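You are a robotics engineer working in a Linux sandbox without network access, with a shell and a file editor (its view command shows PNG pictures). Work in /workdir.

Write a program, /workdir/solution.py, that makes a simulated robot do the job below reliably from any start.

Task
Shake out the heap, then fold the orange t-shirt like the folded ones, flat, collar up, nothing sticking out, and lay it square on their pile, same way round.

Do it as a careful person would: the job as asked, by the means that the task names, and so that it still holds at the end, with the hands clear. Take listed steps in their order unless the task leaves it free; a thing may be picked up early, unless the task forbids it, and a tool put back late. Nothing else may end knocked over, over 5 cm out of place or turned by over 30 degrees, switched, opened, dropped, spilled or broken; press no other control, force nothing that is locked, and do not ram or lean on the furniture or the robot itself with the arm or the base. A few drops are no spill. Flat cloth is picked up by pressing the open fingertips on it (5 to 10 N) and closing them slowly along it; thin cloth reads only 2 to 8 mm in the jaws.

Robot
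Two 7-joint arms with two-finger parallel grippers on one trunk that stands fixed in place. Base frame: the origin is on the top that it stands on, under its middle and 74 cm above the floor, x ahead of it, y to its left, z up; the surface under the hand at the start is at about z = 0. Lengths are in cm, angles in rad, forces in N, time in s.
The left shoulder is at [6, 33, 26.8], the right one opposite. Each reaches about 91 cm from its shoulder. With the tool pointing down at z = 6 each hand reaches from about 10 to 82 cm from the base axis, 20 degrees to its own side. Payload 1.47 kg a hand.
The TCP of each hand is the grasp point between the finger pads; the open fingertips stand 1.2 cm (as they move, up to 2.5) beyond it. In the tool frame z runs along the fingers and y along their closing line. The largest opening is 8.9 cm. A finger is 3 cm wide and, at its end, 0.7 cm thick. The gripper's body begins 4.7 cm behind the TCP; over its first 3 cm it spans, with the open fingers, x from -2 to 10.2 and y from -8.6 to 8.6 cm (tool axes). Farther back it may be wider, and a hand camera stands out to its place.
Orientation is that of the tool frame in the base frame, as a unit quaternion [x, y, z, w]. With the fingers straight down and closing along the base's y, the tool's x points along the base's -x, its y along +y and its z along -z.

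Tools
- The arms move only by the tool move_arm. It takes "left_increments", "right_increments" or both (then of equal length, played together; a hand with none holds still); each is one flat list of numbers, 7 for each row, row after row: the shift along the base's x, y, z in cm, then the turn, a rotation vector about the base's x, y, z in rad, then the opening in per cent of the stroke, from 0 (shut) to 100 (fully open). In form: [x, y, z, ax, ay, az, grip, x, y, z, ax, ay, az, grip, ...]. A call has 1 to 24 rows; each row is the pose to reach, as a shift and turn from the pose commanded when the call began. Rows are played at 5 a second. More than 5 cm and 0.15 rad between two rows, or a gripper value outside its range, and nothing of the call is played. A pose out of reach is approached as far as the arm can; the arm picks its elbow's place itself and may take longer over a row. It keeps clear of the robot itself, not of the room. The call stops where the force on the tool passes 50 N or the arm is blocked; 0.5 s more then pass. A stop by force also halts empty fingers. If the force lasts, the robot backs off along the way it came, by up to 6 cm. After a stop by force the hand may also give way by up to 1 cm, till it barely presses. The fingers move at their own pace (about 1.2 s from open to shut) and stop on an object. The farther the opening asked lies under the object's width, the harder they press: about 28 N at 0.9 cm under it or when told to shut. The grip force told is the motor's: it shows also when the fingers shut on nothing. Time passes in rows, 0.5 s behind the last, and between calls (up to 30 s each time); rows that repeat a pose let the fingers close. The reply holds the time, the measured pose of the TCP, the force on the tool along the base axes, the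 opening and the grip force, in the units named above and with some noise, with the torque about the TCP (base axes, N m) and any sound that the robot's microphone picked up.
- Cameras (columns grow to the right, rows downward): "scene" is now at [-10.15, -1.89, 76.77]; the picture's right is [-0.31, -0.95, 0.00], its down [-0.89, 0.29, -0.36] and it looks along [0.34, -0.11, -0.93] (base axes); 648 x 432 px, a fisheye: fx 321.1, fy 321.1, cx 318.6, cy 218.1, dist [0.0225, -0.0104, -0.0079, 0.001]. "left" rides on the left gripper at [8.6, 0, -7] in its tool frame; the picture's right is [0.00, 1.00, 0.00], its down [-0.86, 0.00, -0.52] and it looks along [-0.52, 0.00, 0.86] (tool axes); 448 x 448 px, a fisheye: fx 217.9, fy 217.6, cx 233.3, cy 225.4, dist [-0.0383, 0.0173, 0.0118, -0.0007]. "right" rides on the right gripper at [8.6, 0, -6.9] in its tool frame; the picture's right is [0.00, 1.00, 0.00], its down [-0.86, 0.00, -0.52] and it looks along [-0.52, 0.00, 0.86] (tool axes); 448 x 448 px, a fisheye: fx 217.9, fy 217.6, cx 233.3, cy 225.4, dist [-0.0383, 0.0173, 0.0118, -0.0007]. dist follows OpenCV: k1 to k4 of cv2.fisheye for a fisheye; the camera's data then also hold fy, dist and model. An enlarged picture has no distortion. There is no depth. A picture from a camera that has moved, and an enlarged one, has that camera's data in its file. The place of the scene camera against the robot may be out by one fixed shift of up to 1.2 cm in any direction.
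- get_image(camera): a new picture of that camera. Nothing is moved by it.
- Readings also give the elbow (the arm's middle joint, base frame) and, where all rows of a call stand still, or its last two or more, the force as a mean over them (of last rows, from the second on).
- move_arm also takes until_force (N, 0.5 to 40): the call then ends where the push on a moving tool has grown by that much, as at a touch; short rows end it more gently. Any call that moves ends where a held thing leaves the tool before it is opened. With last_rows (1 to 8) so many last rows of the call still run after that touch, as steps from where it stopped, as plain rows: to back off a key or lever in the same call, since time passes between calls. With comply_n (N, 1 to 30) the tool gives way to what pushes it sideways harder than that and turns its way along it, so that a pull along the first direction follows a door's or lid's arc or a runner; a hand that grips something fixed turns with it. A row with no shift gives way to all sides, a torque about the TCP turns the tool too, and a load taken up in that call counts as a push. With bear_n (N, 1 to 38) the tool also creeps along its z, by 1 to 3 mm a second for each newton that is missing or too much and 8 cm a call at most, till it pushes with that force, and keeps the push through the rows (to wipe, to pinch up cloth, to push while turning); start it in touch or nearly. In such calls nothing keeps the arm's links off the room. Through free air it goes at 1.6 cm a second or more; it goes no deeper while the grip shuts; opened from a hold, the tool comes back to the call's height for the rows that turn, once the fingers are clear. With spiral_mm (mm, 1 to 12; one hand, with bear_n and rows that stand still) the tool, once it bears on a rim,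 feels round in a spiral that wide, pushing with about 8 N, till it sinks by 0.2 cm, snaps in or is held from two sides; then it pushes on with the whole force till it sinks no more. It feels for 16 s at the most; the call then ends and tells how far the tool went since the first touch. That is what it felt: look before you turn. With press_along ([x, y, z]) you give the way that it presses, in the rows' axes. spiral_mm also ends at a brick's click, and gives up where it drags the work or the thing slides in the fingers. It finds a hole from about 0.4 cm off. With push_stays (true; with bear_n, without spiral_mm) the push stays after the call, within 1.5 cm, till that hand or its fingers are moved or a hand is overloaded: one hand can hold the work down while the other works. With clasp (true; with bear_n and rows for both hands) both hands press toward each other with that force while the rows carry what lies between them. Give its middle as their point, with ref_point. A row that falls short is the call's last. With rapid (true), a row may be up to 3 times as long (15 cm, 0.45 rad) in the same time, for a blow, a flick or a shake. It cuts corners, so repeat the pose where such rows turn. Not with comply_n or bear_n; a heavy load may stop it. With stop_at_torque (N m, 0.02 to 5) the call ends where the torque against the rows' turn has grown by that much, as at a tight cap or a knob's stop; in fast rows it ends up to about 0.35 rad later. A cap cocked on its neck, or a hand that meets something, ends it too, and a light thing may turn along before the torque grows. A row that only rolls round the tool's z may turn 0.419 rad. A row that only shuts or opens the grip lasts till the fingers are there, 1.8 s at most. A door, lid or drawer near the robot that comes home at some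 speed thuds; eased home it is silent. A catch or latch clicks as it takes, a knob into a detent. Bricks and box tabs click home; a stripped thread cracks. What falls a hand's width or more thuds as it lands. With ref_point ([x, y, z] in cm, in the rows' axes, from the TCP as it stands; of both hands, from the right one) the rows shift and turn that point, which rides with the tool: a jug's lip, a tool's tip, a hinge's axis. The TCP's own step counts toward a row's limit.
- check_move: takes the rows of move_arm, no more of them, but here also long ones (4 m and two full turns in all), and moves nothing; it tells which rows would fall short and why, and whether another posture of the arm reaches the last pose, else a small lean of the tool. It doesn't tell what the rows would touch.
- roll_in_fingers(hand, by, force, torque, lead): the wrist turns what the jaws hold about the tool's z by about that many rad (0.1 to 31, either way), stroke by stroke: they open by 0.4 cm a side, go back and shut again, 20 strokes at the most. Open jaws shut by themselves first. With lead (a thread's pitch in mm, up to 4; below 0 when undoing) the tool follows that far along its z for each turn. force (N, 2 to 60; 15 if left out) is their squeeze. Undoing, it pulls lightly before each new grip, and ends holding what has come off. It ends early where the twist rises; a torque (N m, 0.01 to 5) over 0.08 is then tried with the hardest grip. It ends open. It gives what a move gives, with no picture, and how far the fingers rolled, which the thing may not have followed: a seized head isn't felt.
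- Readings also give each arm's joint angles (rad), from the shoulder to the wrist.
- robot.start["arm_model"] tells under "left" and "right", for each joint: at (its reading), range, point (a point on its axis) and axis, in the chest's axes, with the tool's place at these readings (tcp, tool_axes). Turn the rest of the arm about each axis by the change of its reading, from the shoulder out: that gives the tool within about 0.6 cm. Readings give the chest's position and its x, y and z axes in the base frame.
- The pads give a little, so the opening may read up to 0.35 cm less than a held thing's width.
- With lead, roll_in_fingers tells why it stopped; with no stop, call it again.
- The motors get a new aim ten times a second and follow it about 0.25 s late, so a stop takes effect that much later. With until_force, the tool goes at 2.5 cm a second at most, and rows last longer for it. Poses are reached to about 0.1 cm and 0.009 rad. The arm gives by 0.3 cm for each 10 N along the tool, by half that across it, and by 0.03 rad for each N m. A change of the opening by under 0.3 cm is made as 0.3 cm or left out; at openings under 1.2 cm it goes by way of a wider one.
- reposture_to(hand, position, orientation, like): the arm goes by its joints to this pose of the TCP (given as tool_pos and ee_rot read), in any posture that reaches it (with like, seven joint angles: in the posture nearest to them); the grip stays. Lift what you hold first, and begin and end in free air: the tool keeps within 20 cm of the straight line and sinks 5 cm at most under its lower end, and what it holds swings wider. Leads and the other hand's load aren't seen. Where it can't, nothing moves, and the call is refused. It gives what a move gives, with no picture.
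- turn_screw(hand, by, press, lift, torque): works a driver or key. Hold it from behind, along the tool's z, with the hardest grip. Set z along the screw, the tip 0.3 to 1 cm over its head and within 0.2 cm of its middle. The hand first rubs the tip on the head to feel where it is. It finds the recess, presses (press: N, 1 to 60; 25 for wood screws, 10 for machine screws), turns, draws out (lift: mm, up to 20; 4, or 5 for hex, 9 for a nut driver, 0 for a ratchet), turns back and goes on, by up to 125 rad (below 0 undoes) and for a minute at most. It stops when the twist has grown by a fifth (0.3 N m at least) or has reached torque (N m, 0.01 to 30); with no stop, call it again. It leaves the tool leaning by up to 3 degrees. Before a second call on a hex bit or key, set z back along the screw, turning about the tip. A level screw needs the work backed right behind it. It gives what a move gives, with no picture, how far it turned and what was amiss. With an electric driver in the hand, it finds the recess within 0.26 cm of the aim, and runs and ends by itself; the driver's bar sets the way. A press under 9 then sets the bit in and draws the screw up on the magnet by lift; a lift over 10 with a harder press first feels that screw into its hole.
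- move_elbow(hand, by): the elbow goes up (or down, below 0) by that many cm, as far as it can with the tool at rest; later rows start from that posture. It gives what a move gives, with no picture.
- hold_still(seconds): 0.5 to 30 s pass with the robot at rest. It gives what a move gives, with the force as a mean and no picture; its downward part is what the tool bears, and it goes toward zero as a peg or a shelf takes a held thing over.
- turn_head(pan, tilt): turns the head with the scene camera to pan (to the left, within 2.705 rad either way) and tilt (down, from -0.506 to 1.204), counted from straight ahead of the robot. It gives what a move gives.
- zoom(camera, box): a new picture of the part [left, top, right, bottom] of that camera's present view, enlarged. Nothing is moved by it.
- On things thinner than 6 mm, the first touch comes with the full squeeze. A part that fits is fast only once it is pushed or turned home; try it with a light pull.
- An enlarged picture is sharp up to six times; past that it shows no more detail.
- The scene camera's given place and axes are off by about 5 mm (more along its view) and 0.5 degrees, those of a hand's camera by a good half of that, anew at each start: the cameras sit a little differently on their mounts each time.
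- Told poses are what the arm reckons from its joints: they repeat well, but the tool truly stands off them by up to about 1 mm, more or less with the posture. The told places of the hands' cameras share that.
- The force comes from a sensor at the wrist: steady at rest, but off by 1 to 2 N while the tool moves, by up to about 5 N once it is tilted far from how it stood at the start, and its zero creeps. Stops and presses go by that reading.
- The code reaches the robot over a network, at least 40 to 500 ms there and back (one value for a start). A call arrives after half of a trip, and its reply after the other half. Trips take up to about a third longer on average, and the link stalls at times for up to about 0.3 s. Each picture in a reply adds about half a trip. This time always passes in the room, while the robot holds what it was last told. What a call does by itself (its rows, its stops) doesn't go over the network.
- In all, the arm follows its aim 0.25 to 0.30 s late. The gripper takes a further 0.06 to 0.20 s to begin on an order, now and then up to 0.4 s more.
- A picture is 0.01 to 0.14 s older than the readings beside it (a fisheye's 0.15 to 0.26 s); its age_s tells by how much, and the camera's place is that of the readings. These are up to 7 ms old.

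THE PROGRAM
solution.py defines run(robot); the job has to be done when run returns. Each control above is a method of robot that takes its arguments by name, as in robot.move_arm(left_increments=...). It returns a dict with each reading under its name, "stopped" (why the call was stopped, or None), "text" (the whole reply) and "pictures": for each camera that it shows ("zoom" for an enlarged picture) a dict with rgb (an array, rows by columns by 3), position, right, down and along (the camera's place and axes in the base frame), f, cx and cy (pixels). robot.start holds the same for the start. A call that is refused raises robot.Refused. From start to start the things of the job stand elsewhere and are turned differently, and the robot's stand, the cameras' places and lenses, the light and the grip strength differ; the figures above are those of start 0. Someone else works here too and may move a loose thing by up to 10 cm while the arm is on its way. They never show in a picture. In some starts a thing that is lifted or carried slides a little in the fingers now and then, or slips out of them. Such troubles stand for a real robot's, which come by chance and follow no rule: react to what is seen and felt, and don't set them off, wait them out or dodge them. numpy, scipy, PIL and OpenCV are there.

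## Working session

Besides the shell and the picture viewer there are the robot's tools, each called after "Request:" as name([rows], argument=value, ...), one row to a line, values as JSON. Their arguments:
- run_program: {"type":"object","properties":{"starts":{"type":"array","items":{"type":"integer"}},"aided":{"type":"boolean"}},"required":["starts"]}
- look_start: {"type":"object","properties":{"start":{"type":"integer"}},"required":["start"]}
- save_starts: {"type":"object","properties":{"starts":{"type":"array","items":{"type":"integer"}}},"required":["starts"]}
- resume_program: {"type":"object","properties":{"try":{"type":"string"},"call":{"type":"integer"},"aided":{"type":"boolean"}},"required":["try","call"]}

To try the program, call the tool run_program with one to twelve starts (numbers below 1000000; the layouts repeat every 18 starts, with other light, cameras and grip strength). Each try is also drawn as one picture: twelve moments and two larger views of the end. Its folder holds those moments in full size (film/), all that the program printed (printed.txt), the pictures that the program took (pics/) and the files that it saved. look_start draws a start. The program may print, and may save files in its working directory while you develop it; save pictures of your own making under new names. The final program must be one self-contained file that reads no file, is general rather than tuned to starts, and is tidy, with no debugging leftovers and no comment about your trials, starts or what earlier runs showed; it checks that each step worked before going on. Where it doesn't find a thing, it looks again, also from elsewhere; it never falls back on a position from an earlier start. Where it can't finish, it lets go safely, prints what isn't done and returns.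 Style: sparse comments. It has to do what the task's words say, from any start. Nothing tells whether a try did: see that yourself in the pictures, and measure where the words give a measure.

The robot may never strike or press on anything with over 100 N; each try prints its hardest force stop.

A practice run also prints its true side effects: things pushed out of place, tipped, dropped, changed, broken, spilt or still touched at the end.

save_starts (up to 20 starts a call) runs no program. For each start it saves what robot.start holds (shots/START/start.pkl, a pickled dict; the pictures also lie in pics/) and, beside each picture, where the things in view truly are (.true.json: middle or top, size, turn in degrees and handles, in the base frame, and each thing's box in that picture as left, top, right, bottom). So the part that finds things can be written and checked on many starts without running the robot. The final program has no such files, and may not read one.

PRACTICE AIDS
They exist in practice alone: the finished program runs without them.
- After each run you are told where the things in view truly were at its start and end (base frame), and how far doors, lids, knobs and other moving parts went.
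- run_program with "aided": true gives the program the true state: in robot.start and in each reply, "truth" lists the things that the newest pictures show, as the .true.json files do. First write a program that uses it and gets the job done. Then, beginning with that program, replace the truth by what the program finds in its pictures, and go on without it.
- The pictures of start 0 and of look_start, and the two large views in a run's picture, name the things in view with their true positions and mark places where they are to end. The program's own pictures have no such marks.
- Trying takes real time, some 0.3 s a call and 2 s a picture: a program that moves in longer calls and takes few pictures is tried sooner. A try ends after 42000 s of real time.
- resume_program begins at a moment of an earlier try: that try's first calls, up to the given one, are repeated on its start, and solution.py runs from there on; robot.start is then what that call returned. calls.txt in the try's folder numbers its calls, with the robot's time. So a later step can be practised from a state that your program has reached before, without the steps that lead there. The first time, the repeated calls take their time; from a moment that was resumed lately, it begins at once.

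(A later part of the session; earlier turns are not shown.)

View /workdir/pics/m.png

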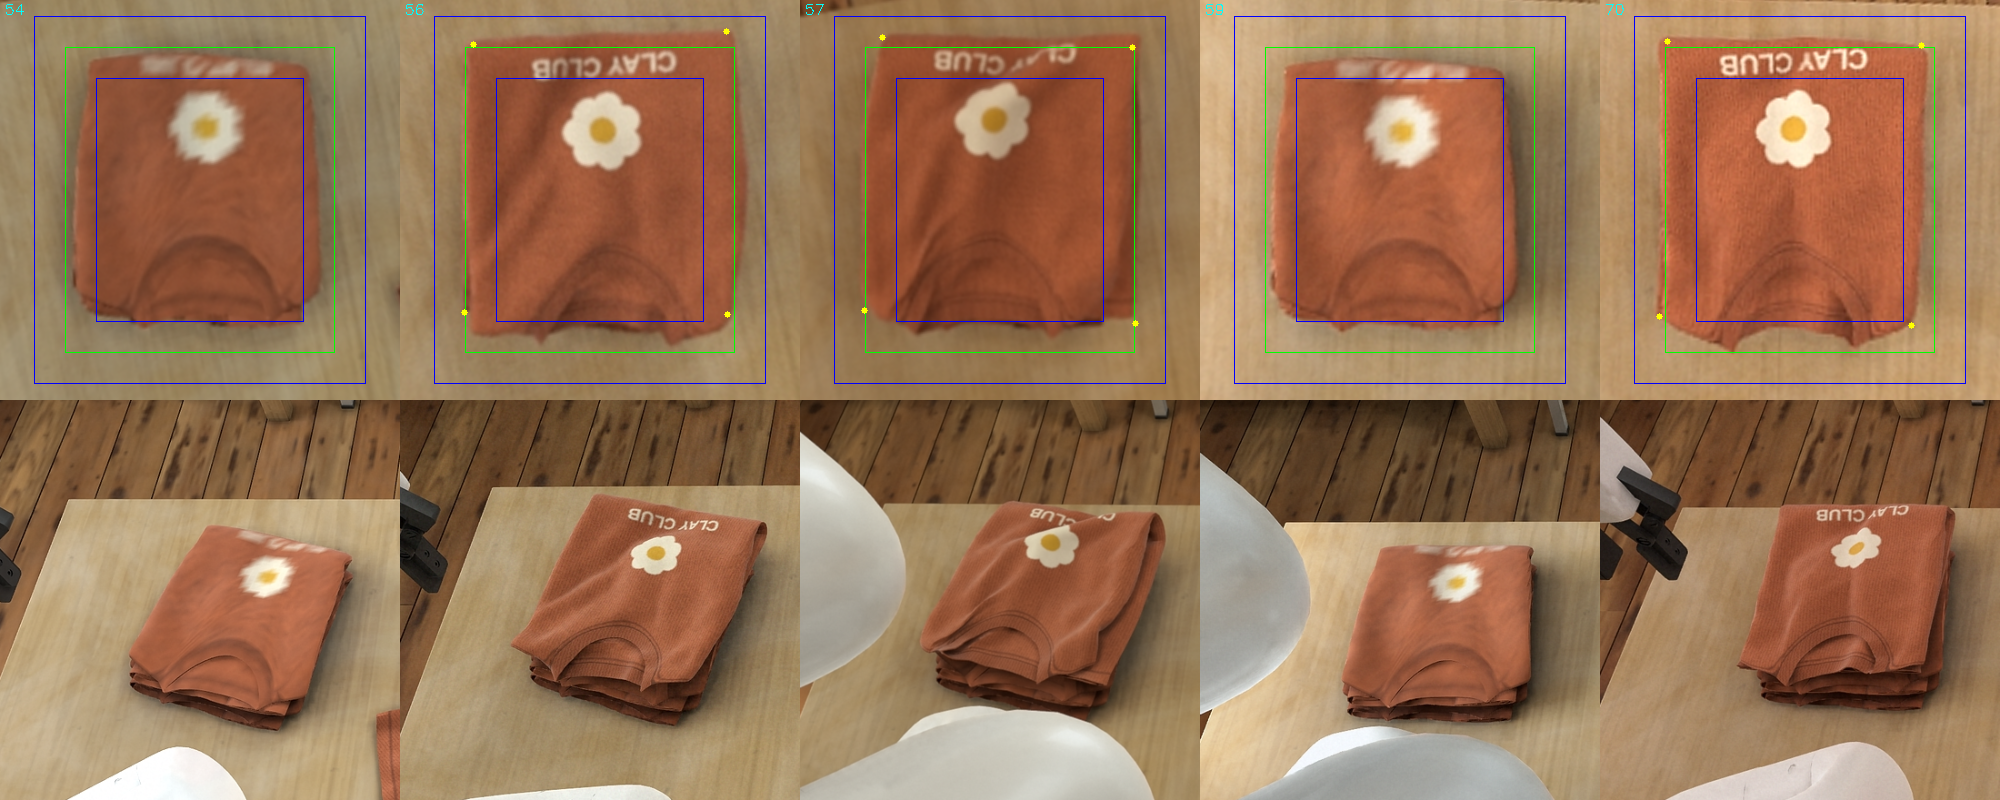

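```bash
cd /workdir; grep -n -A48 'def swing_round' dev/work_r11.py; for s in 56 57 70; do grep '^look' runs/011_start$s/log.txt | tail -3 | cut -c1-190; grep -A12 -m1 '^packet' runs/011_start$s/log.txt | grep move_arm | cut -c1-170; done;  for s in 72 86 81; do grep '^look' runs/012_start$s/log.txt | sed -n 4,6p | cut -c1-190; grep -A12 -m1 '^packet' runs/012_start$s/log.txt | grep move_arm | cut -c1-170; done
```

```text
216:    def swing_round(self, k):
217-        """Tows the folded shirt by its fold until it lies the same way round as the pile, handy for both arms."""
218-        A, h, grip, radius = self.arms, "right", 60, P.get("radius", 15)
219-        turn = wrap(self.pile.turn - k.turn - 0.7) + 0.7
220-        p = k.at(0, k.size[1] / 2 - P.get("tow_depth", 2.5) + grip * STROKE / 2)
221-        start = p - k.v * radius
222-        goal = np.array([min(self.far - 7, 52) - radius, -7])
223-        first = start + k.v * np.clip((goal - start) @ k.v, 2, 30)
224-        goal = goal if abs(turn) > 1 else first + np.clip(goal - first, -4, 4)
225-        path = [(first + (goal - first) * t + heading(k.turn + turn * t) * radius, turn * t) for t in np.linspace(0, 1, 2 + int(abs(turn) / 0.125))]
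226-        _, yaw, lean = grasp = self.grasp(h, p, k.v, PI + turn / 2)
227-        at = self.pinch({h: grasp}, grip)[h]
228-        self.move({h: [(at + vec(q - p, P.get("tow_lift", 0.6)), yaw + t) for q, t in path]}, step=3.5, turn=0.14, hold=1)
229-        dev_snap(self, [h])  #dev
230-        self.let_go({h: heading(k.turn + turn) * 3})
231-
232-    def stack(self, k):
233-        """Hangs the folded shirt from the corners of its open end and lays it on the pile, fold first."""
234-        A, pile, grip, depth = self.arms, self.pile, 60, P.get("depth", 3.0)
235-        across, drop = k.size[0] / 2 - 2.4, k.size[1] - depth
236-        points = {h: k.at(-SIDE[h] * across, depth - k.size[1] / 2 - grip * STROKE / 2) for h in HANDS}
237-        grasps = {h: (p, A.yaw_for(h, p, k.v, {"left": 1.6, "right": 0.7}[h] * PI), vec(k.v * 0.3 * (h == "right"), 0)) for h, p in points.items()}
238-        at = self.pinch(grasps, grip)
239-        dev_snap(self, ["left"])  #dev
240-        across = np.linalg.norm((at["left"] - at["right"])[:2]) / 2
241-        turn = wrap(pile.turn - k.turn)
242-
243-        def pose(h, f, b, z, tilt):
244-            _, yaw, lean = grasps[h]
245-            t = turn * (f is pile)
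246-            yaw, lean = split(Rot.from_rotvec(vec(f.u * tilt, 0)) * Rot.from_rotvec(UP * t) * down(yaw, lean), yaw + t)
247-            return vec(f.at(-SIDE[h] * across, b), z + 0.45 * (h == "right")), yaw, None, lean
248-
249-        b0, top = k.of((at["left"] + at["right"])[:2] / 2)[1], self.height + drop
250-        self.move({h: [pose(h, k, b0 + 3, 8, 0), pose(h, k, b0 + 14, drop, 0.4), pose(h, k, b0 + 17, top + 5, 0.6)] for h in HANDS}, step=4.2)
251-        dev_zoom(self, k.o, 15)  #dev
252-        end = depth - k.size[1] / 2 + P.get("end", 0)
253-        start = end + drop + P.get("over", 2.5)
254-        self.move({h: [pose(h, pile, start, top + 3, 1.0)] for h in HANDS}, step=3.5, hold=2)
255-        dev_zoom(self, pile.o, 15)  #dev
256-        steps = [(start - 4, top - 2, 0.9), (end + 6, self.height + 7, 0.45), (end + 2, self.height + 3, 0.3), (end, self.height + P.get("z_end", 1.8), 0.25)]
257-        self.move({h: [pose(h, pile, *step) for step in steps] for h in HANDS}, step=3, hold=1)
258-        dev_snap(self, HANDS)  #dev
259-        self.let_go({h: -pile.v * P.get("sweep", 3.5) for h in HANDS})
260-
261-    # Shaking out
262-
263-    def shake(self, hands, times):
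264-        A = self.arms
look 3 995 {'top_z': 3.3, 'own_corners': [[63.8, 0.9, 1.5], [62.3, -6.7, 3.0], [27.9, 2.2, 3.3], [26.8, -5.8, 1.3]], 'lies_open': 0.53, 'neck': [16.8, 0.9, 0.2]}
look 4 526 {'top_z': 4.2, 'own_corners': [[61.9, 1.5, 1.0], [60.9, -6.5, 1.3], [55.1, -2.9, 0.4], [53.6, -6.7, 1.8]], 'lies_open': 0.27, 'neck': [63.3, -1.3, 0.9]}
look 5 495 {'top_z': 4.1, 'own_corners': [[31.5, -4.6, 0.9], [37.1, 1.9, 1.2], [39.8, -4.1, 0.5], [43.2, -1.7, 1.8]], 'lies_open': 0.27, 'neck': [32.6, -1.6, 0.8]}
#42 pinch:move_arm t=83.2 (+3.2, real 12/3385) | l [29.0, 46.0, 30.5] F[0, 0, 0] o4.45 g0 j3=-0.0 | r [40.9, -1.8, 14.5] F[0, 0, 0] o5.43 g0 j3=1.7 
#44 pinch:move_arm t=85.4 (+2.2, real 50/3439) | l [29.0, 46.0, 30.5] F[0, 0, 0] o4.45 g0 j3=-0.0 | r [39.9, -1.9, 2.7] F[0, 0, 3] o5.43 g0 j3=2.0 
#45 pinch:move_arm t=88.0 (+2.6, real 257/3696) | l [29.0, 46.0, 30.5] F[0, 0, 0] o4.45 g0 j3=-0.0 | r [40.2, -2.0, 2.9] F[1, 0, 7] o0.4 g28 j3=2.0 
#46 move:move_arm t=92.0 (+4.0, real 439/4135) | l [29.0, 46.0, 30.5] F[0, 0, 0] o4.45 g0 j3=-0.0 | r [30.2, -17.9, 4.1] F[0, 0, 0] o0.36 g28 j3=1.0 
#47 move:move_arm t=95.8 (+3.8, real 373/4507) | l [29.0, 46.0, 30.5] F[0, 0, 0] o4.45 g0 j3=-0.0 | r [50.7, -11.4, 4.4] F[0, 0, 0] o0.36 g28 j3=0.8 
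#49 let_go:move_arm t=98.6 (+2.8, real 145/4680) | l [29.0, 46.0, 30.5] F[0, 0, 0] o4.45 g0 j3=-0.0 | r [53.6, -12.3, 7.4] F[0, 0, 0] o4.48 g0 j3=0.9 
#50 park:move_arm t=100.8 (+2.2, real 25/4705) | l [29.0, 46.0, 30.5] F[0, 0, 0] o4.45 g0 j3=-0.0 | r [28.9, -46.0, 30.5] F[0, 0, 0] o4.48 g0 j3=0.3 
look 4 984 {'top_z': 2.5, 'own_corners': [[64.4, 2.0, 1.4], [63.7, -4.9, 2.4], [27.3, 4.5, 2.4], [26.9, -5.5, 1.6]], 'lies_open': 0.53, 'neck': [17.3, -0.5, 0.2]}
look 5 516 {'top_z': 3.4, 'own_corners': [[62.2, 3.6, 1.0], [62.0, -4.9, 1.2], [53.4, -7.3, 0.9], [53.3, -6.4, 1.8]], 'lies_open': 0.27, 'neck': [62.7, -1.3, 1.6]}
look 6 501 {'top_z': 3.5, 'own_corners': [[30.4, -12.9, 0.9], [31.9, -4.3, 1.2], [40.9, -3.1, 0.9], [40.9, -4.0, 1.9]], 'lies_open': 0.27, 'neck': [30.9, -7.5, 0.8]}
#51 pinch:move_arm t=100.0 (+3.2, real 11/3920) | l [29.2, 46.0, 30.4] F[0, 0, 0] o4.36 g0 j3=0.1 | r [40.0, -1.3, 14.6] F[0, 0, 0] o5.31 g0 j3=1.6 
#53 pinch:move_arm t=101.8 (+1.8, real 34/3957) | l [29.1, 46.0, 30.4] F[0, 0, 0] o4.36 g0 j3=0.1 | r [40.2, -0.5, 2.7] F[-1, -1, 4] o5.35 g0 j3=2.0 
#54 pinch:move_arm t=104.2 (+2.4, real 242/4199) | l [29.2, 46.0, 30.4] F[0, 0, 0] o4.36 g0 j3=0.1 | r [40.3, -0.5, 2.8] F[1, 1, 7] o0.4 g22 j3=2.0 
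#55 move:move_arm t=108.7 (+4.5, real 373/4573) | l [29.1, 46.0, 30.4] F[0, 0, 0] o4.36 g0 j3=0.1 | r [24.1, -19.4, 3.2] F[-1, 1, 2] o0.36 g22 j3=0.4 
#56 move:move_arm t=112.6 (+3.9, real 281/4853) | l [29.1, 46.0, 30.4] F[0, 0, 0] o4.36 g0 j3=0.1 | r [51.8, -10.2, 3.4] F[0, 0, 1] o0.36 g22 j3=0.3 
#58 let_go:move_arm t=115.2 (+2.6, real 100/4961) | l [29.2, 46.0, 30.4] F[0, 0, 0] o4.36 g0 j3=0.1 | r [54.7, -10.9, 6.4] F[0, 0, 0] o4.49 g0 j3=0.3 
#59 park:move_arm t=117.1 (+1.9, real 17/4978) | l [29.2, 46.0, 30.5] F[0, 0, 0] o4.36 g0 j3=0.1 | r [28.9, -46.0, 30.5] F[0, 0, 0] o4.49 g0 j3=-0.1 
look 3 1022 {'top_z': 4.2, 'own_corners': [[57.1, -4.0, 1.7], [56.0, -10.0, 1.8], [24.4, -8.2, 1.2], [20.5, -2.4, 4.1]], 'lies_open': 0.55, 'neck': [9.5, -0.8, 0.2]}
look 4 507 {'top_z': 3.5, 'own_corners': [[54.8, -5.1, 1.6], [53.7, -10.8, 1.4], [43.0, -10.2, 2.1], [44.6, 0.0, 0.9]], 'lies_open': 0.27, 'neck': [54.7, -7.0, 1.1]}
look 5 477 {'top_z': 3.4, 'own_corners': [[32.3, -4.2, 1.6], [34.7, 1.2, 1.4], [45.2, -1.5, 2.1], [41.4, -10.9, 0.9]], 'lies_open': 0.26, 'neck': [33.2, -2.1, 0.7]}
#42 pinch:move_arm t=87.9 (+2.8, real 10/3436) | l [29.0, 46.0, 30.5] F[0, 0, 0] o4.42 g0 j3=-0.1 | r [33.5, -5.4, 14.5] F[0, 0, 0] o5.38 g0 j3=0.8 
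#44 pinch:move_arm t=90.2 (+2.3, real 41/3481) | l [29.0, 45.9, 30.5] F[0, 0, 0] o4.42 g0 j3=-0.1 | r [33.4, -5.1, 2.8] F[-1, -1, 5] o5.44 g1 j3=0.8 
#45 pinch:move_arm t=93.9 (+3.7, real 375/3856) | l [29.0, 46.0, 30.5] F[0, 0, 0] o4.42 g0 j3=-0.1 | r [33.4, -5.1, 2.9] F[0, 1, 6] o0.45 g23 j3=0.8 
#46 move:move_arm t=98.7 (+4.8, real 436/4292) | l [29.0, 46.0, 30.5] F[0, 0, 0] o4.42 g0 j3=-0.1 | r [32.8, -20.6, 3.3] F[0, 0, 1] o0.45 g23 j3=0.3 
#47 move:move_arm t=102.7 (+4.0, real 341/4633) | l [29.0, 46.0, 30.5] F[0, 0, 0] o4.42 g0 j3=-0.1 | r [52.0, -7.0, 3.5] F[0, 0, 0] o0.45 g23 j3=0.4 
#49 let_go:move_arm t=105.7 (+3.0, real 168/4839) | l [29.0, 46.0, 30.5] F[0, 0, 0] o4.42 g0 j3=-0.1 | r [55.0, -7.2, 6.5] F[0, 0, 0] o4.45 g0 j3=0.4 
#50 park:move_arm t=108.3 (+2.6, real 16/4855) | l [29.0, 46.0, 30.5] F[0, 0, 0] o4.42 g0 j3=-0.1 | r [29.1, -46.0, 30.4] F[0, 0, 0] o4.45 g0 j3=-0.0 
look 4 1030 {'top_z': 3.2, 'own_corners': [[58.9, 2.0, 1.7], [57.3, -4.6, 3.2], [20.3, 4.6, 2.0], [22.1, -5.4, 1.2]], 'lies_open': 0.52, 'neck': [11.4, 1.1, 0.2]}
look 5 554 {'top_z': 3.5, 'own_corners': [[57.5, 2.6, 1.6], [57.0, -4.5, 1.0], [51.3, 2.2, 0.5], [46.7, 5.1, 0.9]], 'lies_open': 0.28, 'neck': [58.5, 1.9, 1.5]}
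look 6 521 {'top_z': 3.8, 'own_corners': [[32.7, -6.9, 1.6], [35.9, -0.4, 0.9], [38.7, -8.7, 0.5], [42.0, -12.9, 0.9]], 'lies_open': 0.27, 'neck': [32.3, -6.0, 1.4]}
#47 pinch:move_arm t=89.9 (+2.4, real 9/3148) | l [29.0, 46.0, 30.5] F[0, 0, 0] o4.41 g0 j3=-0.3 | r [37.1, -1.9, 14.5] F[0, 0, 0] o5.34 g0 j3=1.2 
#49 pinch:move_arm t=91.5 (+1.6, real 24/3174) | l [29.0, 46.0, 30.5] F[0, 0, 0] o4.41 g0 j3=-0.3 | r [37.3, -0.5, 2.8] F[1, -1, 5] o5.38 g1 j3=0.8 
#50 pinch:move_arm t=94.9 (+3.4, real 215/3389) | l [29.0, 46.0, 30.5] F[0, 0, 0] o4.41 g0 j3=-0.3 | r [37.4, -0.4, 3.0] F[0, -1, 8] o0.43 g28 j3=0.9 
#51 move:move_arm t=98.5 (+3.6, real 204/3594) | l [29.0, 46.0, 30.5] F[0, 0, 0] o4.41 g0 j3=-0.3 | r [28.0, -18.2, 3.8] F[0, 0, 0] o0.43 g28 j3=0.5 
#52 move:move_arm t=102.1 (+3.6, real 224/3818) | l [29.0, 46.0, 30.5] F[0, 0, 0] o4.41 g0 j3=-0.3 | r [51.6, -9.9, 4.0] F[0, -1, 0] o0.43 g28 j3=0.4 
#53 let_go:move_arm t=104.3 (+2.2, real 178/3996) | l [29.0, 46.0, 30.5] F[0, 0, 0] o4.41 g0 j3=-0.3 | r [55.4, -10.9, 7.0] F[0, 0, 0] o4.45 g0 j3=0.4 
#54 park:move_arm t=106.2 (+1.9, real 9/4005) | l [29.0, 46.0, 30.5] F[0, 0, 0] o4.41 g0 j3=-0.3 | r [29.0, -46.0, 30.5] F[0, 0, 0] o4.45 g0 j3=0.0 
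look 4 514 {'top_z': 3.8, 'own_corners': [[56.0, 12.2, 1.0], [57.6, 4.4, 1.6], [50.3, 3.3, 1.6], [46.9, 5.0, 2.3]], 'lies_open': 0.27, 'neck': [57.7, 6.6, 1.3]}
look 5 508 {'top_z': 3.7, 'own_corners': [[31.8, -11.3, 1.0], [34.1, -3.2, 1.7], [41.0, -5.8, 1.6], [43.5, -8.9, 2.2]], 'lies_open': 0.27, 'neck': [33.7, -5.3, 0.7]}
look 6 450 {'top_z': 5.3, 'own_corners': [[35.4, 8.1, 0.2], [41.7, -2.4, 0.8], [36.4, -19.4, 1.1], [41.4, -21.3, 2.4]], 'lies_open': 0.25, 'neck': [42.6, -12.3, 1.8]}
#45 pinch:move_arm t=84.9 (+2.3, real 8/3128) | l [29.0, 46.1, 30.6] F[0, 0, 0] o4.49 g0 j3=-0.3 | r [37.1, 4.8, 14.5] F[0, 0, 0] o5.31 g0 j3=1.7 
#47 pinch:move_arm t=86.6 (+1.7, real 25/3156) | l [29.0, 46.1, 30.6] F[0, 0, 0] o4.49 g0 j3=-0.3 | r [37.0, 4.6, 2.8] F[0, 0, 4] o5.35 g1 j3=2.0 
#48 pinch:move_arm t=89.3 (+2.7, real 171/3327) | l [29.0, 46.1, 30.6] F[0, 0, 0] o4.49 g0 j3=-0.3 | r [37.2, 4.6, 3.0] F[2, 0, 8] o0.73 g14 j3=2.0 
#49 move:move_arm t=93.2 (+3.9, real 260/3587) | l [29.0, 46.1, 30.6] F[0, 0, 0] o4.49 g0 j3=-0.3 | r [28.4, -16.8, 3.6] F[-1, 0, 0] o0.63 g12 j3=0.9 
#50 move:move_arm t=96.7 (+3.5, real 240/3827) | l [29.0, 46.1, 30.5] F[0, 0, 0] o4.49 g0 j3=-0.3 | r [51.3, -12.0, 4.0] F[0, 0, 0] o0.63 g11 j3=0.8 
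#51 let_go:move_arm t=98.9 (+2.2, real 229/4056) | l [29.0, 46.1, 30.5] F[0, 0, 0] o4.49 g0 j3=-0.3 | r [55.1, -13.1, 7.0] F[0, 0, 0] o4.46 g0 j3=0.8 
#53 park:move_arm t=101.1 (+2.2, real 12/4094) | l [29.0, 46.1, 30.5] F[0, 0, 0] o4.49 g0 j3=-0.3 | r [28.9, -45.9, 30.5] F[0, 0, 0] o4.46 g0 j3=0.3 
look 4 1075 {'top_z': 4.4, 'own_corners': [[63.6, -0.3, 1.4], [62.2, -7.4, 1.5], [28.4, -1.8, 4.3], [26.7, 3.7, 2.6]], 'lies_open': 0.56, 'neck': [16.5, 3.9, 0.2]}
look 5 549 {'top_z': 3.2, 'own_corners': [[63.2, -0.2, 1.2], [61.5, -8.8, 1.1], [51.5, -7.5, 0.8], [53.5, 4.2, 0.9]], 'lies_open': 0.29, 'neck': [63.0, -3.1, 0.8]}
look 6 541 {'top_z': 3.6, 'own_corners': [[30.6, -10.2, 1.2], [33.9, -1.9, 1.1], [43.2, -5.3, 0.8], [39.4, -16.1, 0.8]], 'lies_open': 0.28, 'neck': [32.0, -7.5, 0.7]}
#52 pinch:move_arm t=90.0 (+3.2, real 11/2719) | l [29.0, 46.0, 30.5] F[0, 0, 0] o4.45 g0 j3=-0.1 | r [41.1, -2.3, 14.5] F[0, 0, 0] o5.33 g0 j3=1.5 
#54 pinch:move_arm t=91.8 (+1.8, real 25/2746) | l [29.0, 46.0, 30.5] F[0, 0, 0] o4.45 g0 j3=-0.1 | r [41.2, -1.2, 2.7] F[0, -1, 4] o5.36 g0 j3=1.8 
#55 pinch:move_arm t=93.1 (+1.3, real 69/2815) | l [29.0, 46.0, 30.5] F[0, 0, 0] o4.45 g0 j3=-0.1 | r [41.2, -1.2, 2.6] F[0, -1, 5] o5.4 g1 j3=1.8 
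#56 pinch:move_arm t=94.7 (+1.6, real 101/2916) | l [29.0, 46.0, 30.5] F[0, 0, 0] o4.45 g0 j3=-0.1 | r [41.4, -1.2, 2.8] F[0, -1, 12] o0.49 g11 j3=1.8 
#57 move:move_arm t=100.3 (+5.6, real 369/3285) | l [29.0, 46.0, 30.5] F[0, 0, 0] o4.45 g0 j3=-0.1 | r [22.7, -18.2, 3.3] F[0, 0, 0] o0.4 g28 j3=0.5 
#58 move:move_arm t=104.9 (+4.6, real 268/3553) | l [29.0, 46.0, 30.5] F[0, 0, 0] o4.45 g0 j3=-0.1 | r [51.2, -12.1, 3.8] F[0, 0, 0] o0.4 g28 j3=0.2 
#59 let_go:move_arm t=107.7 (+2.8, real 119/3672) | l [29.0, 46.0, 30.5] F[0, 0, 0] o4.45 g0 j3=-0.1 | r [54.9, -13.3, 6.8] F[0, 0, 0] o4.39 g0 j3=0.2 
#60 park:move_arm t=109.5 (+1.8, real 16/3688) | l [29.0, 46.0, 30.5] F[0, 0, 0] o4.45 g0 j3=-0.2 | r [29.0, -46.0, 30.5] F[0, 0, 0] o4.39 g0 j3=-0.1 
```

```bash
cd /workdir/dev; wc -l *.py; cat base.py
```

```text
   261 base.py
   262 base_old.py
   271 base_r11.py
    70 dry.py
   190 exp1.py
    37 exp2.py
    42 exp3.py
    54 fake.py
    31 fake2.py
    27 fin.py
    11 last.py
    79 log.py
    35 pin2.py
    34 pinches.py
    15 probe.py
    35 replay.py
   153 shape.py
   109 shape_r11.py
    23 sheet.py
   914 solution_r11.py
  1004 solution_r12.py
    20 t1.py
    23 t2.py
    30 t3.py
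    24 t4.py
    17 t5.py
    13 t6.py
    12 t7.py
    33 t8.py
   469 work.py
   127 work_old.py
   420 work_r11.py
  4845 total
import time
from itertools import combinations
import numpy as np
import cv2
from scipy import ndimage
from scipy.spatial import cKDTree
from scipy.spatial.transform import Rotation as Rot

HANDS = ("left", "right")
SIDE = {"left": 1, "right": -1}
OTHER = {"left": "right", "right": "left"}
PI = np.pi
UP = np.array([0, 0, 1.0])
TIP = 2.5 * UP
PLUMB = np.zeros(3)
STROKE = 0.0888
PPC, X_TOP, Y_LEFT, ROWS, COLS = 5, 78.0, 74.0, 400, 750
GRID = np.stack(np.meshgrid(X_TOP - np.arange(ROWS) / PPC, Y_LEFT - np.arange(COLS) / PPC, indexing="ij"), -1)


def vec(p, z):
    return np.array([p[0], p[1], z], float)


def unit(v):
    return np.asarray(v, float) / (np.linalg.norm(v) + 1e-9)


def perp(v):
    return np.array([-v[1], v[0]])


def angle(v):
    return np.arctan2(v[1], v[0])


def heading(a):
    return np.array([np.cos(a), np.sin(a)])


def wrap(a):
    return (a + PI) % (2 * PI) - PI


def to_px(p):
    p = np.asarray(p, float)
    return np.stack([(Y_LEFT - p[..., 1]) * PPC, (X_TOP - p[..., 0]) * PPC], -1)


def to_xy(q):
    q = np.asarray(q, float)
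    return np.stack([X_TOP - q[..., 1] / PPC, Y_LEFT - q[..., 0] / PPC], -1)


def disc(cm):
    n = 2 * int(round(cm * PPC)) + 1
    return cv2.getStructuringElement(cv2.MORPH_ELLIPSE, (n, n))


def morph(mask, op, cm):
    return cv2.morphologyEx(mask.astype(np.uint8), op, disc(cm)) > 0


def project(pic, pts):
    d = np.asarray(pts, float) - np.asarray(pic["position"])
    x, y, z = d @ np.asarray(pic["right"]), d @ np.asarray(pic["down"]), d @ np.asarray(pic["along"])
    if pic.get("model") == "fisheye":
        r = np.hypot(x, y) + 1e-9
        t = np.arctan2(r, z)
        k, t2 = pic["dist"], t * t
        s = np.where(t < 1.3, t * (1 + t2 * (k[0] + t2 * (k[1] + t2 * (k[2] + t2 * k[3])))) / r, 1e3)
    else:
        s = 1 / np.maximum(z, 1e-3)
    return np.stack([pic["cx"] + pic["f"] * x * s, pic["cy"] + pic.get("fy", pic["f"]) * y * s], -1)


def top_view(pic, z):
    uv = project(pic, np.dstack([GRID, np.full((ROWS, COLS), z)])).astype(np.float32)
    return cv2.remap(pic["rgb"], uv[..., 0], uv[..., 1], cv2.INTER_LINEAR)


def chroma(rgb, blur=0.8):
    v = np.log(cv2.GaussianBlur(rgb.astype(np.float32), (0, 0), blur) + 3)
    return v[..., 0] - v[..., 1], v[..., 1] - v[..., 2]


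def wood_level(rgb, where):
    red, yellow = chroma(rgb)
    ok = where & (rgb[..., 1] > 35) & (red < 0.38) & (yellow > 0.15)
    return float(np.median(red[ok])), float(np.median(yellow[ok]))


def find_table(rgb):
    core = (GRID[..., 0] > 22) & (GRID[..., 0] < 52) & (np.abs(GRID[..., 1]) < 48)
    r0, y0 = wood_level(rgb, core)
    red, yellow = chroma(rgb, 1.2)
    wood = morph((np.abs(red - r0) < 0.085) & (np.abs(yellow - y0) < 0.11) & (rgb[..., 1] > 35), cv2.MORPH_OPEN, 0.8)
    labels, n = ndimage.label(wood)
    keep = np.flatnonzero(np.bincount(labels[core], minlength=n + 1)[1:] > 20 * PPC**2) + 1
    wood = np.isin(labels, keep)
    sides = []
    for axis, sign, span in ((0, 1, (-50, 50)), (1, 1, (25, 52)), (1, -1, (25, 52))):
        reach = np.where(wood, sign * GRID[..., axis], -1e3).max(axis)
        along = GRID[0, :, 1] if axis == 0 else GRID[:, 0, 0]
        ok = (along > span[0]) & (along < span[1]) & (reach > 0)
        t, d = along[ok], reach[ok]
        tries = [(np.sum(np.abs(d - k * t - c) < 0.4), k, c) for k in np.linspace(-0.03, 0.03, 7) for c in (d - k * t)[::6] if c > d.max() - 14]
        _, k, c = max(tries)
        near = np.abs(d - k * t - c) < 0.5
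        sides.append(np.polyfit(t[near], d[near], 1))
    x, y = GRID[..., 0], GRID[..., 1]
    inset = np.minimum.reduce([np.polyval(sides[0], y) - x, np.polyval(sides[1], x) - y, np.polyval(sides[2], x) + y])
    return inset, float(sides[0][1]), float(np.polyval(sides[1], 40)), -float(np.polyval(sides[2], 40))


def blobs(mask, least=25):
    labels, n = ndimage.label(mask)
    sizes = np.bincount(labels.ravel())[1:]
    return [labels == i + 1 for i in np.argsort(-sizes) if sizes[i] > least * PPC**2]


def area(mask):
    return mask.sum() / PPC**2


def outline(mask):
    cs, _ = cv2.findContours(mask.astype(np.uint8), cv2.RETR_EXTERNAL, cv2.CHAIN_APPROX_NONE)
    return to_xy(max(cs, key=len)[:, 0])


def down(yaw, lean=PLUMB):
    return Rot.from_rotvec(lean) * Rot.from_rotvec([0, 0, yaw]) * Rot.from_quat([0, 1, 0, 0])


def split(rot, guess):
    """The yaw (nearest to a guess) and the lean that `down` turns into this orientation."""
    z = -rot.apply(UP)
    lean = unit(np.cross(UP, z)) * np.arccos(np.clip(z[2], -1, 1))
    y = (Rot.from_rotvec(-lean) * rot).apply([0, 1, 0])
    return guess + wrap(np.arctan2(-y[0], y[1]) - guess), lean


def touch_height(grip, lean):
    """Height of the tip point when the fingers, this far open and leaning, meet the table."""
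    return 1.5 * np.sin(np.linalg.norm(lean)) - 1.3 * (grip / 100) ** 3


class Chain:
    def __init__(self, model, chest):
        self.at, self.range = np.array(model["at"]), np.array(model["range"])
        self.point, self.axis = np.array(model["point"]) + chest, np.array(model["axis"])
        self.tcp, self.axes = np.array(model["tcp"]) + chest, np.array(model["tool_axes"]).T

    def forward(self, q):
        R, t, points, axes = np.eye(3), np.zeros(3), [], []
        for p, a, d in zip(self.point, self.axis, q - self.at):
            points.append(R @ p + t)
            axes.append(R @ a)
            Q = cv2.Rodrigues(a * d)[0]
            R, t = R @ Q, R @ (p - Q @ p) + t
        return R @ self.tcp + t, R @ self.axes, np.array(points), np.array(axes)

    def solve(self, pos, rot, q):
        """Joint angles for a pose, with the third joint kept as in q; also the error left."""
        q, goal = np.array(q, float), rot.as_matrix()
        for _ in range(40):
            p, R, points, axes = self.forward(q)
            err = np.r_[pos - p, 25 * cv2.Rodrigues(goal @ R.T)[0].ravel()]
            if np.linalg.norm(err) < 0.05:
                break
            J = np.hstack([np.cross(axes, p - points), 25 * axes]).T
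            J[:, 2] = 0
            dq = J.T @ np.linalg.solve(J @ J.T + 2 * np.eye(6), err)
            q = np.clip(q + dq * min(1, 0.5 / np.abs(dq).max()), self.range[:, 0] + 0.04, self.range[:, 1] - 0.04)
        return q, np.linalg.norm(err)


class Arms:
    def __init__(self, robot):
        self.robot, self.r = robot, robot.start
        self.grip = {h: 0.0 if self.r[h + "_grasp_force"] > 5 else min(self.r[h + "_opening"] / STROKE, 100) for h in HANDS}
        self.yaw = {h: PI * SIDE[h] for h in HANDS}
        self.chain = {h: Chain(MODEL(robot)[h], np.array(self.r["chest position"])) for h in HANDS}

    def pos(self, h):
        return self.r[h + "_tool_pos"] + self.rot(h).apply(TIP)

    def rot(self, h):
        return Rot.from_quat(self.r[h + "_ee_rot"])

    def azimuth(self, h, p):
        return angle(np.asarray(p)[:2] - self.chain[h].point[0, :2])

    def attitude(self, h):
        return split(self.rot(h), self.yaw[h])

    def yaw_for(self, h, p, closing, like=PI):
        """The wrist turn that closes along a direction, nearest to `like` within the wrist's range."""
        mid = self.azimuth(h, p) + SIDE[h] * like
        return mid + wrap(2 * (angle(closing) - PI / 2 - mid)) / 2

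    def slack(self, h, p, lean):
        """How far the wrist is inside the arm's inner and outer reach."""
        axis = Rot.from_rotvec(lean).apply(UP)
        d = p + 27.2 * axis - self.chain[h].point[0]
        along = d @ axis
        reach = np.hypot(along, np.linalg.norm(d - along * axis) - 7.6)
        return min(reach - 14.5, 62.5 - reach)

    def lean_for(self, h, points, axis, like=PLUMB):
        """The lean, changed as little as may be about an axis, with which the hand reaches all the points."""
        tries = [like + vec(unit(axis) * t, 0) for t in sorted(np.arange(-0.9, 0.91, 0.05), key=abs)]
        return max(tries, key=lambda lean: min(0, *(self.slack(h, p, lean) for p in points)))

    def reposture(self, h, pos, yaw):
        az, tcp = self.azimuth(h, pos), pos - down(yaw).apply(TIP)
        like = self.chain[h].solve(tcp, down(yaw), [-SIDE[h] * az, 0, 0, 2, 0, 1, SIDE[h] * (yaw - az) - PI])[0]
        self.r = self.robot.reposture_to(hand=h, position=tcp.tolist(), orientation=down(yaw).as_quat().tolist(), like=like.tolist())
        self.yaw[h] = yaw

    def holds(self, h):
        return self.grip[h] == 0 and self.r[h + "_opening"] > 0.1

    def play(self, rows, **kw):
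        """rows: for each hand a list of (position, yaw, grip, lean). Tells whether all of them were played."""
        n = len(next(iter(rows.values())))
        size = int(np.ceil(n / np.ceil(n / 24)))
        for i in range(0, n, size):
            part, args = {h: seq[i:i + size] for h, seq in rows.items()}, {}
            for h, seq in part.items():
                p0, r0 = np.array(self.r[h + "_tool_pos"]), self.rot(h).inv()
                poses = [(p, down(yaw, lean), g) for p, yaw, g, lean in seq]
                args[h + "_increments"] = [round(float(v), 4) for p, r, g in poses for v in (*(p - r.apply(TIP) - p0), *(r * r0).as_rotvec(), g)]
            self.r = self.robot.move_arm(**args, **kw)
            for h, seq in part.items():
                _, self.yaw[h], self.grip[h], _ = min(seq[::-1], key=lambda row: round(np.linalg.norm(row[0] - self.pos(h)) + 10 * (down(row[1], row[3]) * self.rot(h).inv()).magnitude()))
            if self.r["stopped"] or any(np.linalg.norm((seq[-1][0] - self.pos(h))[:2 if "bear_n" in kw else 3]) > 2 for h, seq in part.items()):
                return False
        return True

    def go(self, ways, step=4.4, turn=0.13, hold=0, **kw):
        """ways: for each hand a list of (position, yaw, grip, lean); None or a missing entry keeps the value."""
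        rows, cur = {h: [] for h in ways}, {}
        for h in ways:
            yaw, lean = self.attitude(h)
            cur[h] = [self.pos(h), yaw, self.grip[h], lean]
        for k in range(len(next(iter(ways.values())))):
            nxt, n = {}, 1
            for h in ways:
                nxt[h] = [c if v is None else np.asarray(v, float) for c, v in zip(cur[h], list(ways[h][k]) + [None] * 3)]
                swing = np.hypot(nxt[h][1] - cur[h][1], np.linalg.norm(nxt[h][3] - cur[h][3])) + 0.3 * abs(nxt[h][1] - cur[h][1]) * np.linalg.norm(nxt[h][3] + cur[h][3])
                n = max(n, int(np.ceil(np.linalg.norm(nxt[h][0] - cur[h][0]) / step)), int(np.ceil(swing / turn)))
            for h in ways:
                for i in range(1, n + 1):
                    p, yaw, g, lean = (a + (b - a) * i / n for a, b in zip(cur[h], nxt[h]))
                    rows[h].append((p, float(yaw), float(g), lean))
            cur = nxt
        return self.play({h: seq + seq[-1:] * hold for h, seq in rows.items()}, **kw)

    def fast(self, ways, step=13, **kw):
        return self.go(ways, step=step, turn=0.4, rapid=True, **kw)
```

```bash
cd /workdir/dev; cat shape.py
```

```text
HALF = np.array([(0, 0), (18.25, 0), (18.25, 29.7), (22.1, 28.1), (28.1, 38.1), (15.5, 46.0), (6.3, 50.3), (3.5, 49.1), (0, 48.8)])
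SIDE_SEAM, LENGTH, CUFF = HALF[1, 0], HALF[:, 1].max(), HALF[3:5].mean(0)
DAISY = 4.4
SHAKE = (6, -5, -5, 6) * 2 + (0,)


def trace(poly, step=1.0):
    """Evenly spaced points round a closed polygon."""
    poly = np.vstack([poly, poly[:1]])
    s = np.r_[0, np.cumsum(np.linalg.norm(np.diff(poly, axis=0), axis=1))]
    return np.stack([np.interp(np.arange(0, s[-1], step), s, c) for c in poly.T], -1)


SHIRT = trace(np.vstack([HALF, HALF[-2:0:-1] * [-1, 1]]))


def sample(image, p):
    c, r = np.moveaxis(np.round(to_px(p)).astype(int), -1, 0)
    return image[np.clip(r, 0, ROWS - 1), np.clip(c, 0, COLS - 1)]


def paint(poly):
    return cv2.fillPoly(np.zeros((ROWS, COLS), np.uint8), [np.round(to_px(poly)).astype(np.int32)], 1) > 0


def centre(mask):
    return GRID[mask].mean(0)


class Frame:
    """Axes on the table: b along the direction `turn`, a across it."""

    def __init__(self, origin, turn):
        self.lay(origin, turn)

    def lay(self, origin, turn):
        self.o, self.turn = np.asarray(origin, float), turn
        self.v = heading(turn)
        self.u = -perp(self.v)

    def at(self, a, b):
        return self.o + np.multiply.outer(a, self.u) + np.multiply.outer(b, self.v)

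    def of(self, p):
        return np.stack([(p - self.o) @ self.u, (p - self.o) @ self.v], -1)

    def fit(self, model, edge, blind):
        """The frame that lays the model on the edge, and each model point's miss (0 where hidden)."""
        tree, f = cKDTree(edge), self
        for soft in np.repeat((4, 2, 1, 0.6), 8):
            p = f.at(*model.T)
            d, i = tree.query(p)
            w = ~sample(blind, p) / (1 + (d / soft) ** 2) ** 2 + 1e-9
            cp, cq = np.average(p, 0, w), np.average(edge[i], 0, w)
            a, b = p - cp, edge[i] - cq
            t = np.arctan2(w @ (a[:, 0] * b[:, 1] - a[:, 1] * b[:, 0]), w @ (a * b).sum(1))
            f = Frame(cq + (f.o - cp) * np.cos(t) + perp(f.o - cp) * np.sin(t), f.turn + t)
        p = f.at(*model.T)
        return f, tree.query(p)[0] * ~sample(blind, p)


class View:
    """A picture laid out on the plane at height z, and what in it is cloth or robot."""

    def __init__(self, pic, z, inset, margin=0.5):
        rgb, eye = top_view(pic, z), np.asarray(pic["position"])
        ground = eye[:2] + (GRID - eye[:2]) * eye[2] / (eye[2] - z)
        self.seen = morph(rgb.max(2) > 8, cv2.MORPH_ERODE, 0.4) & (sample(inset, ground) > margin)
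        r0, y0 = wood_level(rgb, self.seen)
        self.red, yellow = chroma(rgb)
        orange = morph(self.seen & (rgb[..., 0] > 14) & (self.red > r0 + 0.21), cv2.MORPH_OPEN, 0.3)
        bright = self.seen & (rgb[..., 1] > 0.7 * np.median(rgb[self.seen & ~orange, 1]))
        white = self.seen & (rgb[..., 1] > 70) & (self.red + yellow < r0 + y0 - 0.2)
        self.robot = morph(morph(white & ~ndimage.binary_fill_holes(orange), cv2.MORPH_OPEN, 2), cv2.MORPH_DILATE, 1)
        ink = bright & (white | (self.red - yellow > r0 - y0 + 0.15)) & morph(orange, cv2.MORPH_DILATE, 2.5) & ~self.robot
        self.cloth = ndimage.binary_fill_holes(orange | morph(orange | ink, cv2.MORPH_OPEN, 0.6))

    def daisy(self, mask):
        """Middle of the print on a piece of cloth, if it shows."""
        pale = (self.red < np.median(self.red[mask]) - 0.27) & morph(mask, cv2.MORPH_ERODE, 0.6)
        found = blobs(morph(ndimage.binary_fill_holes(pale), cv2.MORPH_OPEN, 1), 6)
        return centre(found[0]) if found else None

    def piece(self, p):
        """The piece of cloth nearest to a point, and its print."""
        found = blobs(self.cloth, 100)
        if not found:
            return None, None
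        mask = min(found, key=lambda m: np.linalg.norm(centre(m) - p))
        return mask, self.daisy(mask)


class Packet(Frame):
    """A folded shirt: the origin is its middle and b runs from the collar to the fold."""

    def __init__(self, mask, spot):
        hull = paint(cv2.convexHull(outline(mask).astype(np.float32))[:, 0])
        mask = mask | hull & (np.linalg.norm(GRID - spot, axis=-1) < 10)  # the lettering can pass for table
        edge = trace(outline(mask), 0.3)
        turn = -np.radians(cv2.minAreaRect(to_px(edge).astype(np.float32))[2])
        o = centre(mask)
        turn += np.round(wrap(angle(spot - o) - turn) / (PI / 2)) * PI / 2
        for _ in range(3):
            self.lay(o, turn)
            ab, at, slope = self.of(edge), np.zeros((2, 2)), []
            for axis in (0, 1):
                for k, sign in enumerate((-1, 1)):
                    t, d = ab[(sign * ab[:, axis] > 0) & (np.abs(ab[:, 1 - axis]) < 0.75 * np.abs(ab[:, 1 - axis]).max())].T[[1 - axis, axis]]
                    at[axis, k] = np.median(d)
                    slope.append(np.polyfit(t, d, 1)[0] * (2 * axis - 1))
            o, turn = self.at(*at.mean(1)), turn + np.median(slope)
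        self.lay(o, turn)
        self.size = at[:, 1] - at[:, 0]
        beyond = (np.abs(self.of(edge)) - self.size / 2).max(1)
        self.bulge, self.dent, self.spot = beyond.max(), -np.percentile(beyond, 8), self.of(spot)


class Rim:
    """The outline of a crumpled shirt: its convex corners, and where a stitched hem runs along it."""
    STEP = 0.25

    def __init__(self, mask, pic):
        self.edge = edge = ndimage.gaussian_filter1d(trace(outline(mask), self.STEP), 1.5, axis=0, mode="wrap")
        chord = lambda n: (edge - np.roll(edge, n, 0)) / (np.linalg.norm(edge - np.roll(edge, n, 0), axis=1, keepdims=True) + 1e-6)
        inward = (chord(4) - chord(-4))[:, ::-1] * [-0.5, 0.5]
        inward *= 1 if sample(mask, edge + inward).mean() > 0.5 else -1
        across = edge[:, None] + inward[:, None] * np.arange(0.6, 2.35, 0.1)[:, None]
        uv = project(pic, np.dstack([across, np.full(across.shape[:2], 0.4)])).astype(np.float32)
        shade = cv2.remap(np.log(pic["rgb"][..., 0].astype(np.float32) + 5), uv[..., 0], uv[..., 1], cv2.INTER_LINEAR)
        shade = ndimage.gaussian_filter1d(shade, 2, axis=0, mode="wrap")
        line = (np.minimum(shade[:, :-8], shade[:, 8:]) - shade[:, 4:-4]).max(1)
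        self.stitched = ndimage.median_filter(line, 15, mode="wrap") > 0.04
        self.out = chord(16) + chord(-16)
        self.sharp = sharp = np.linalg.norm(self.out, axis=1) * ((self.out * inward).sum(1) < 0)
        self.corners = np.flatnonzero((sharp == ndimage.maximum_filter1d(sharp, 33, mode="wrap")) & (sharp >= min(0.65, 0.8 * sharp.max())))

    def run(self, i, n):
        """The longest stitched stretch within n steps from point i."""
        labels, _ = ndimage.label(self.stitched[(i + np.sign(n) * np.arange(abs(n))) % len(self.edge)])
        return np.bincount(labels)[1:].max(initial=0) * self.STEP

    def on_hem(self, i):
        """Whether a stitched edge longer than a cuff ends at this corner."""
        return max(self.run(i, 70), self.run(i, -70)) > 14

    def hem(self, i, j):
        """How much of the straight edge between two corners is bottom hem."""
        half = len(self.edge) // 2
        n, d = (j - i + half) % len(self.edge) - half, np.linalg.norm(self.edge[i] - self.edge[j])
        run = self.run(i, n)
        return run / d if 24 < d < 39.5 and abs(n) * self.STEP < 1.25 * d and run > 14 else 0
```

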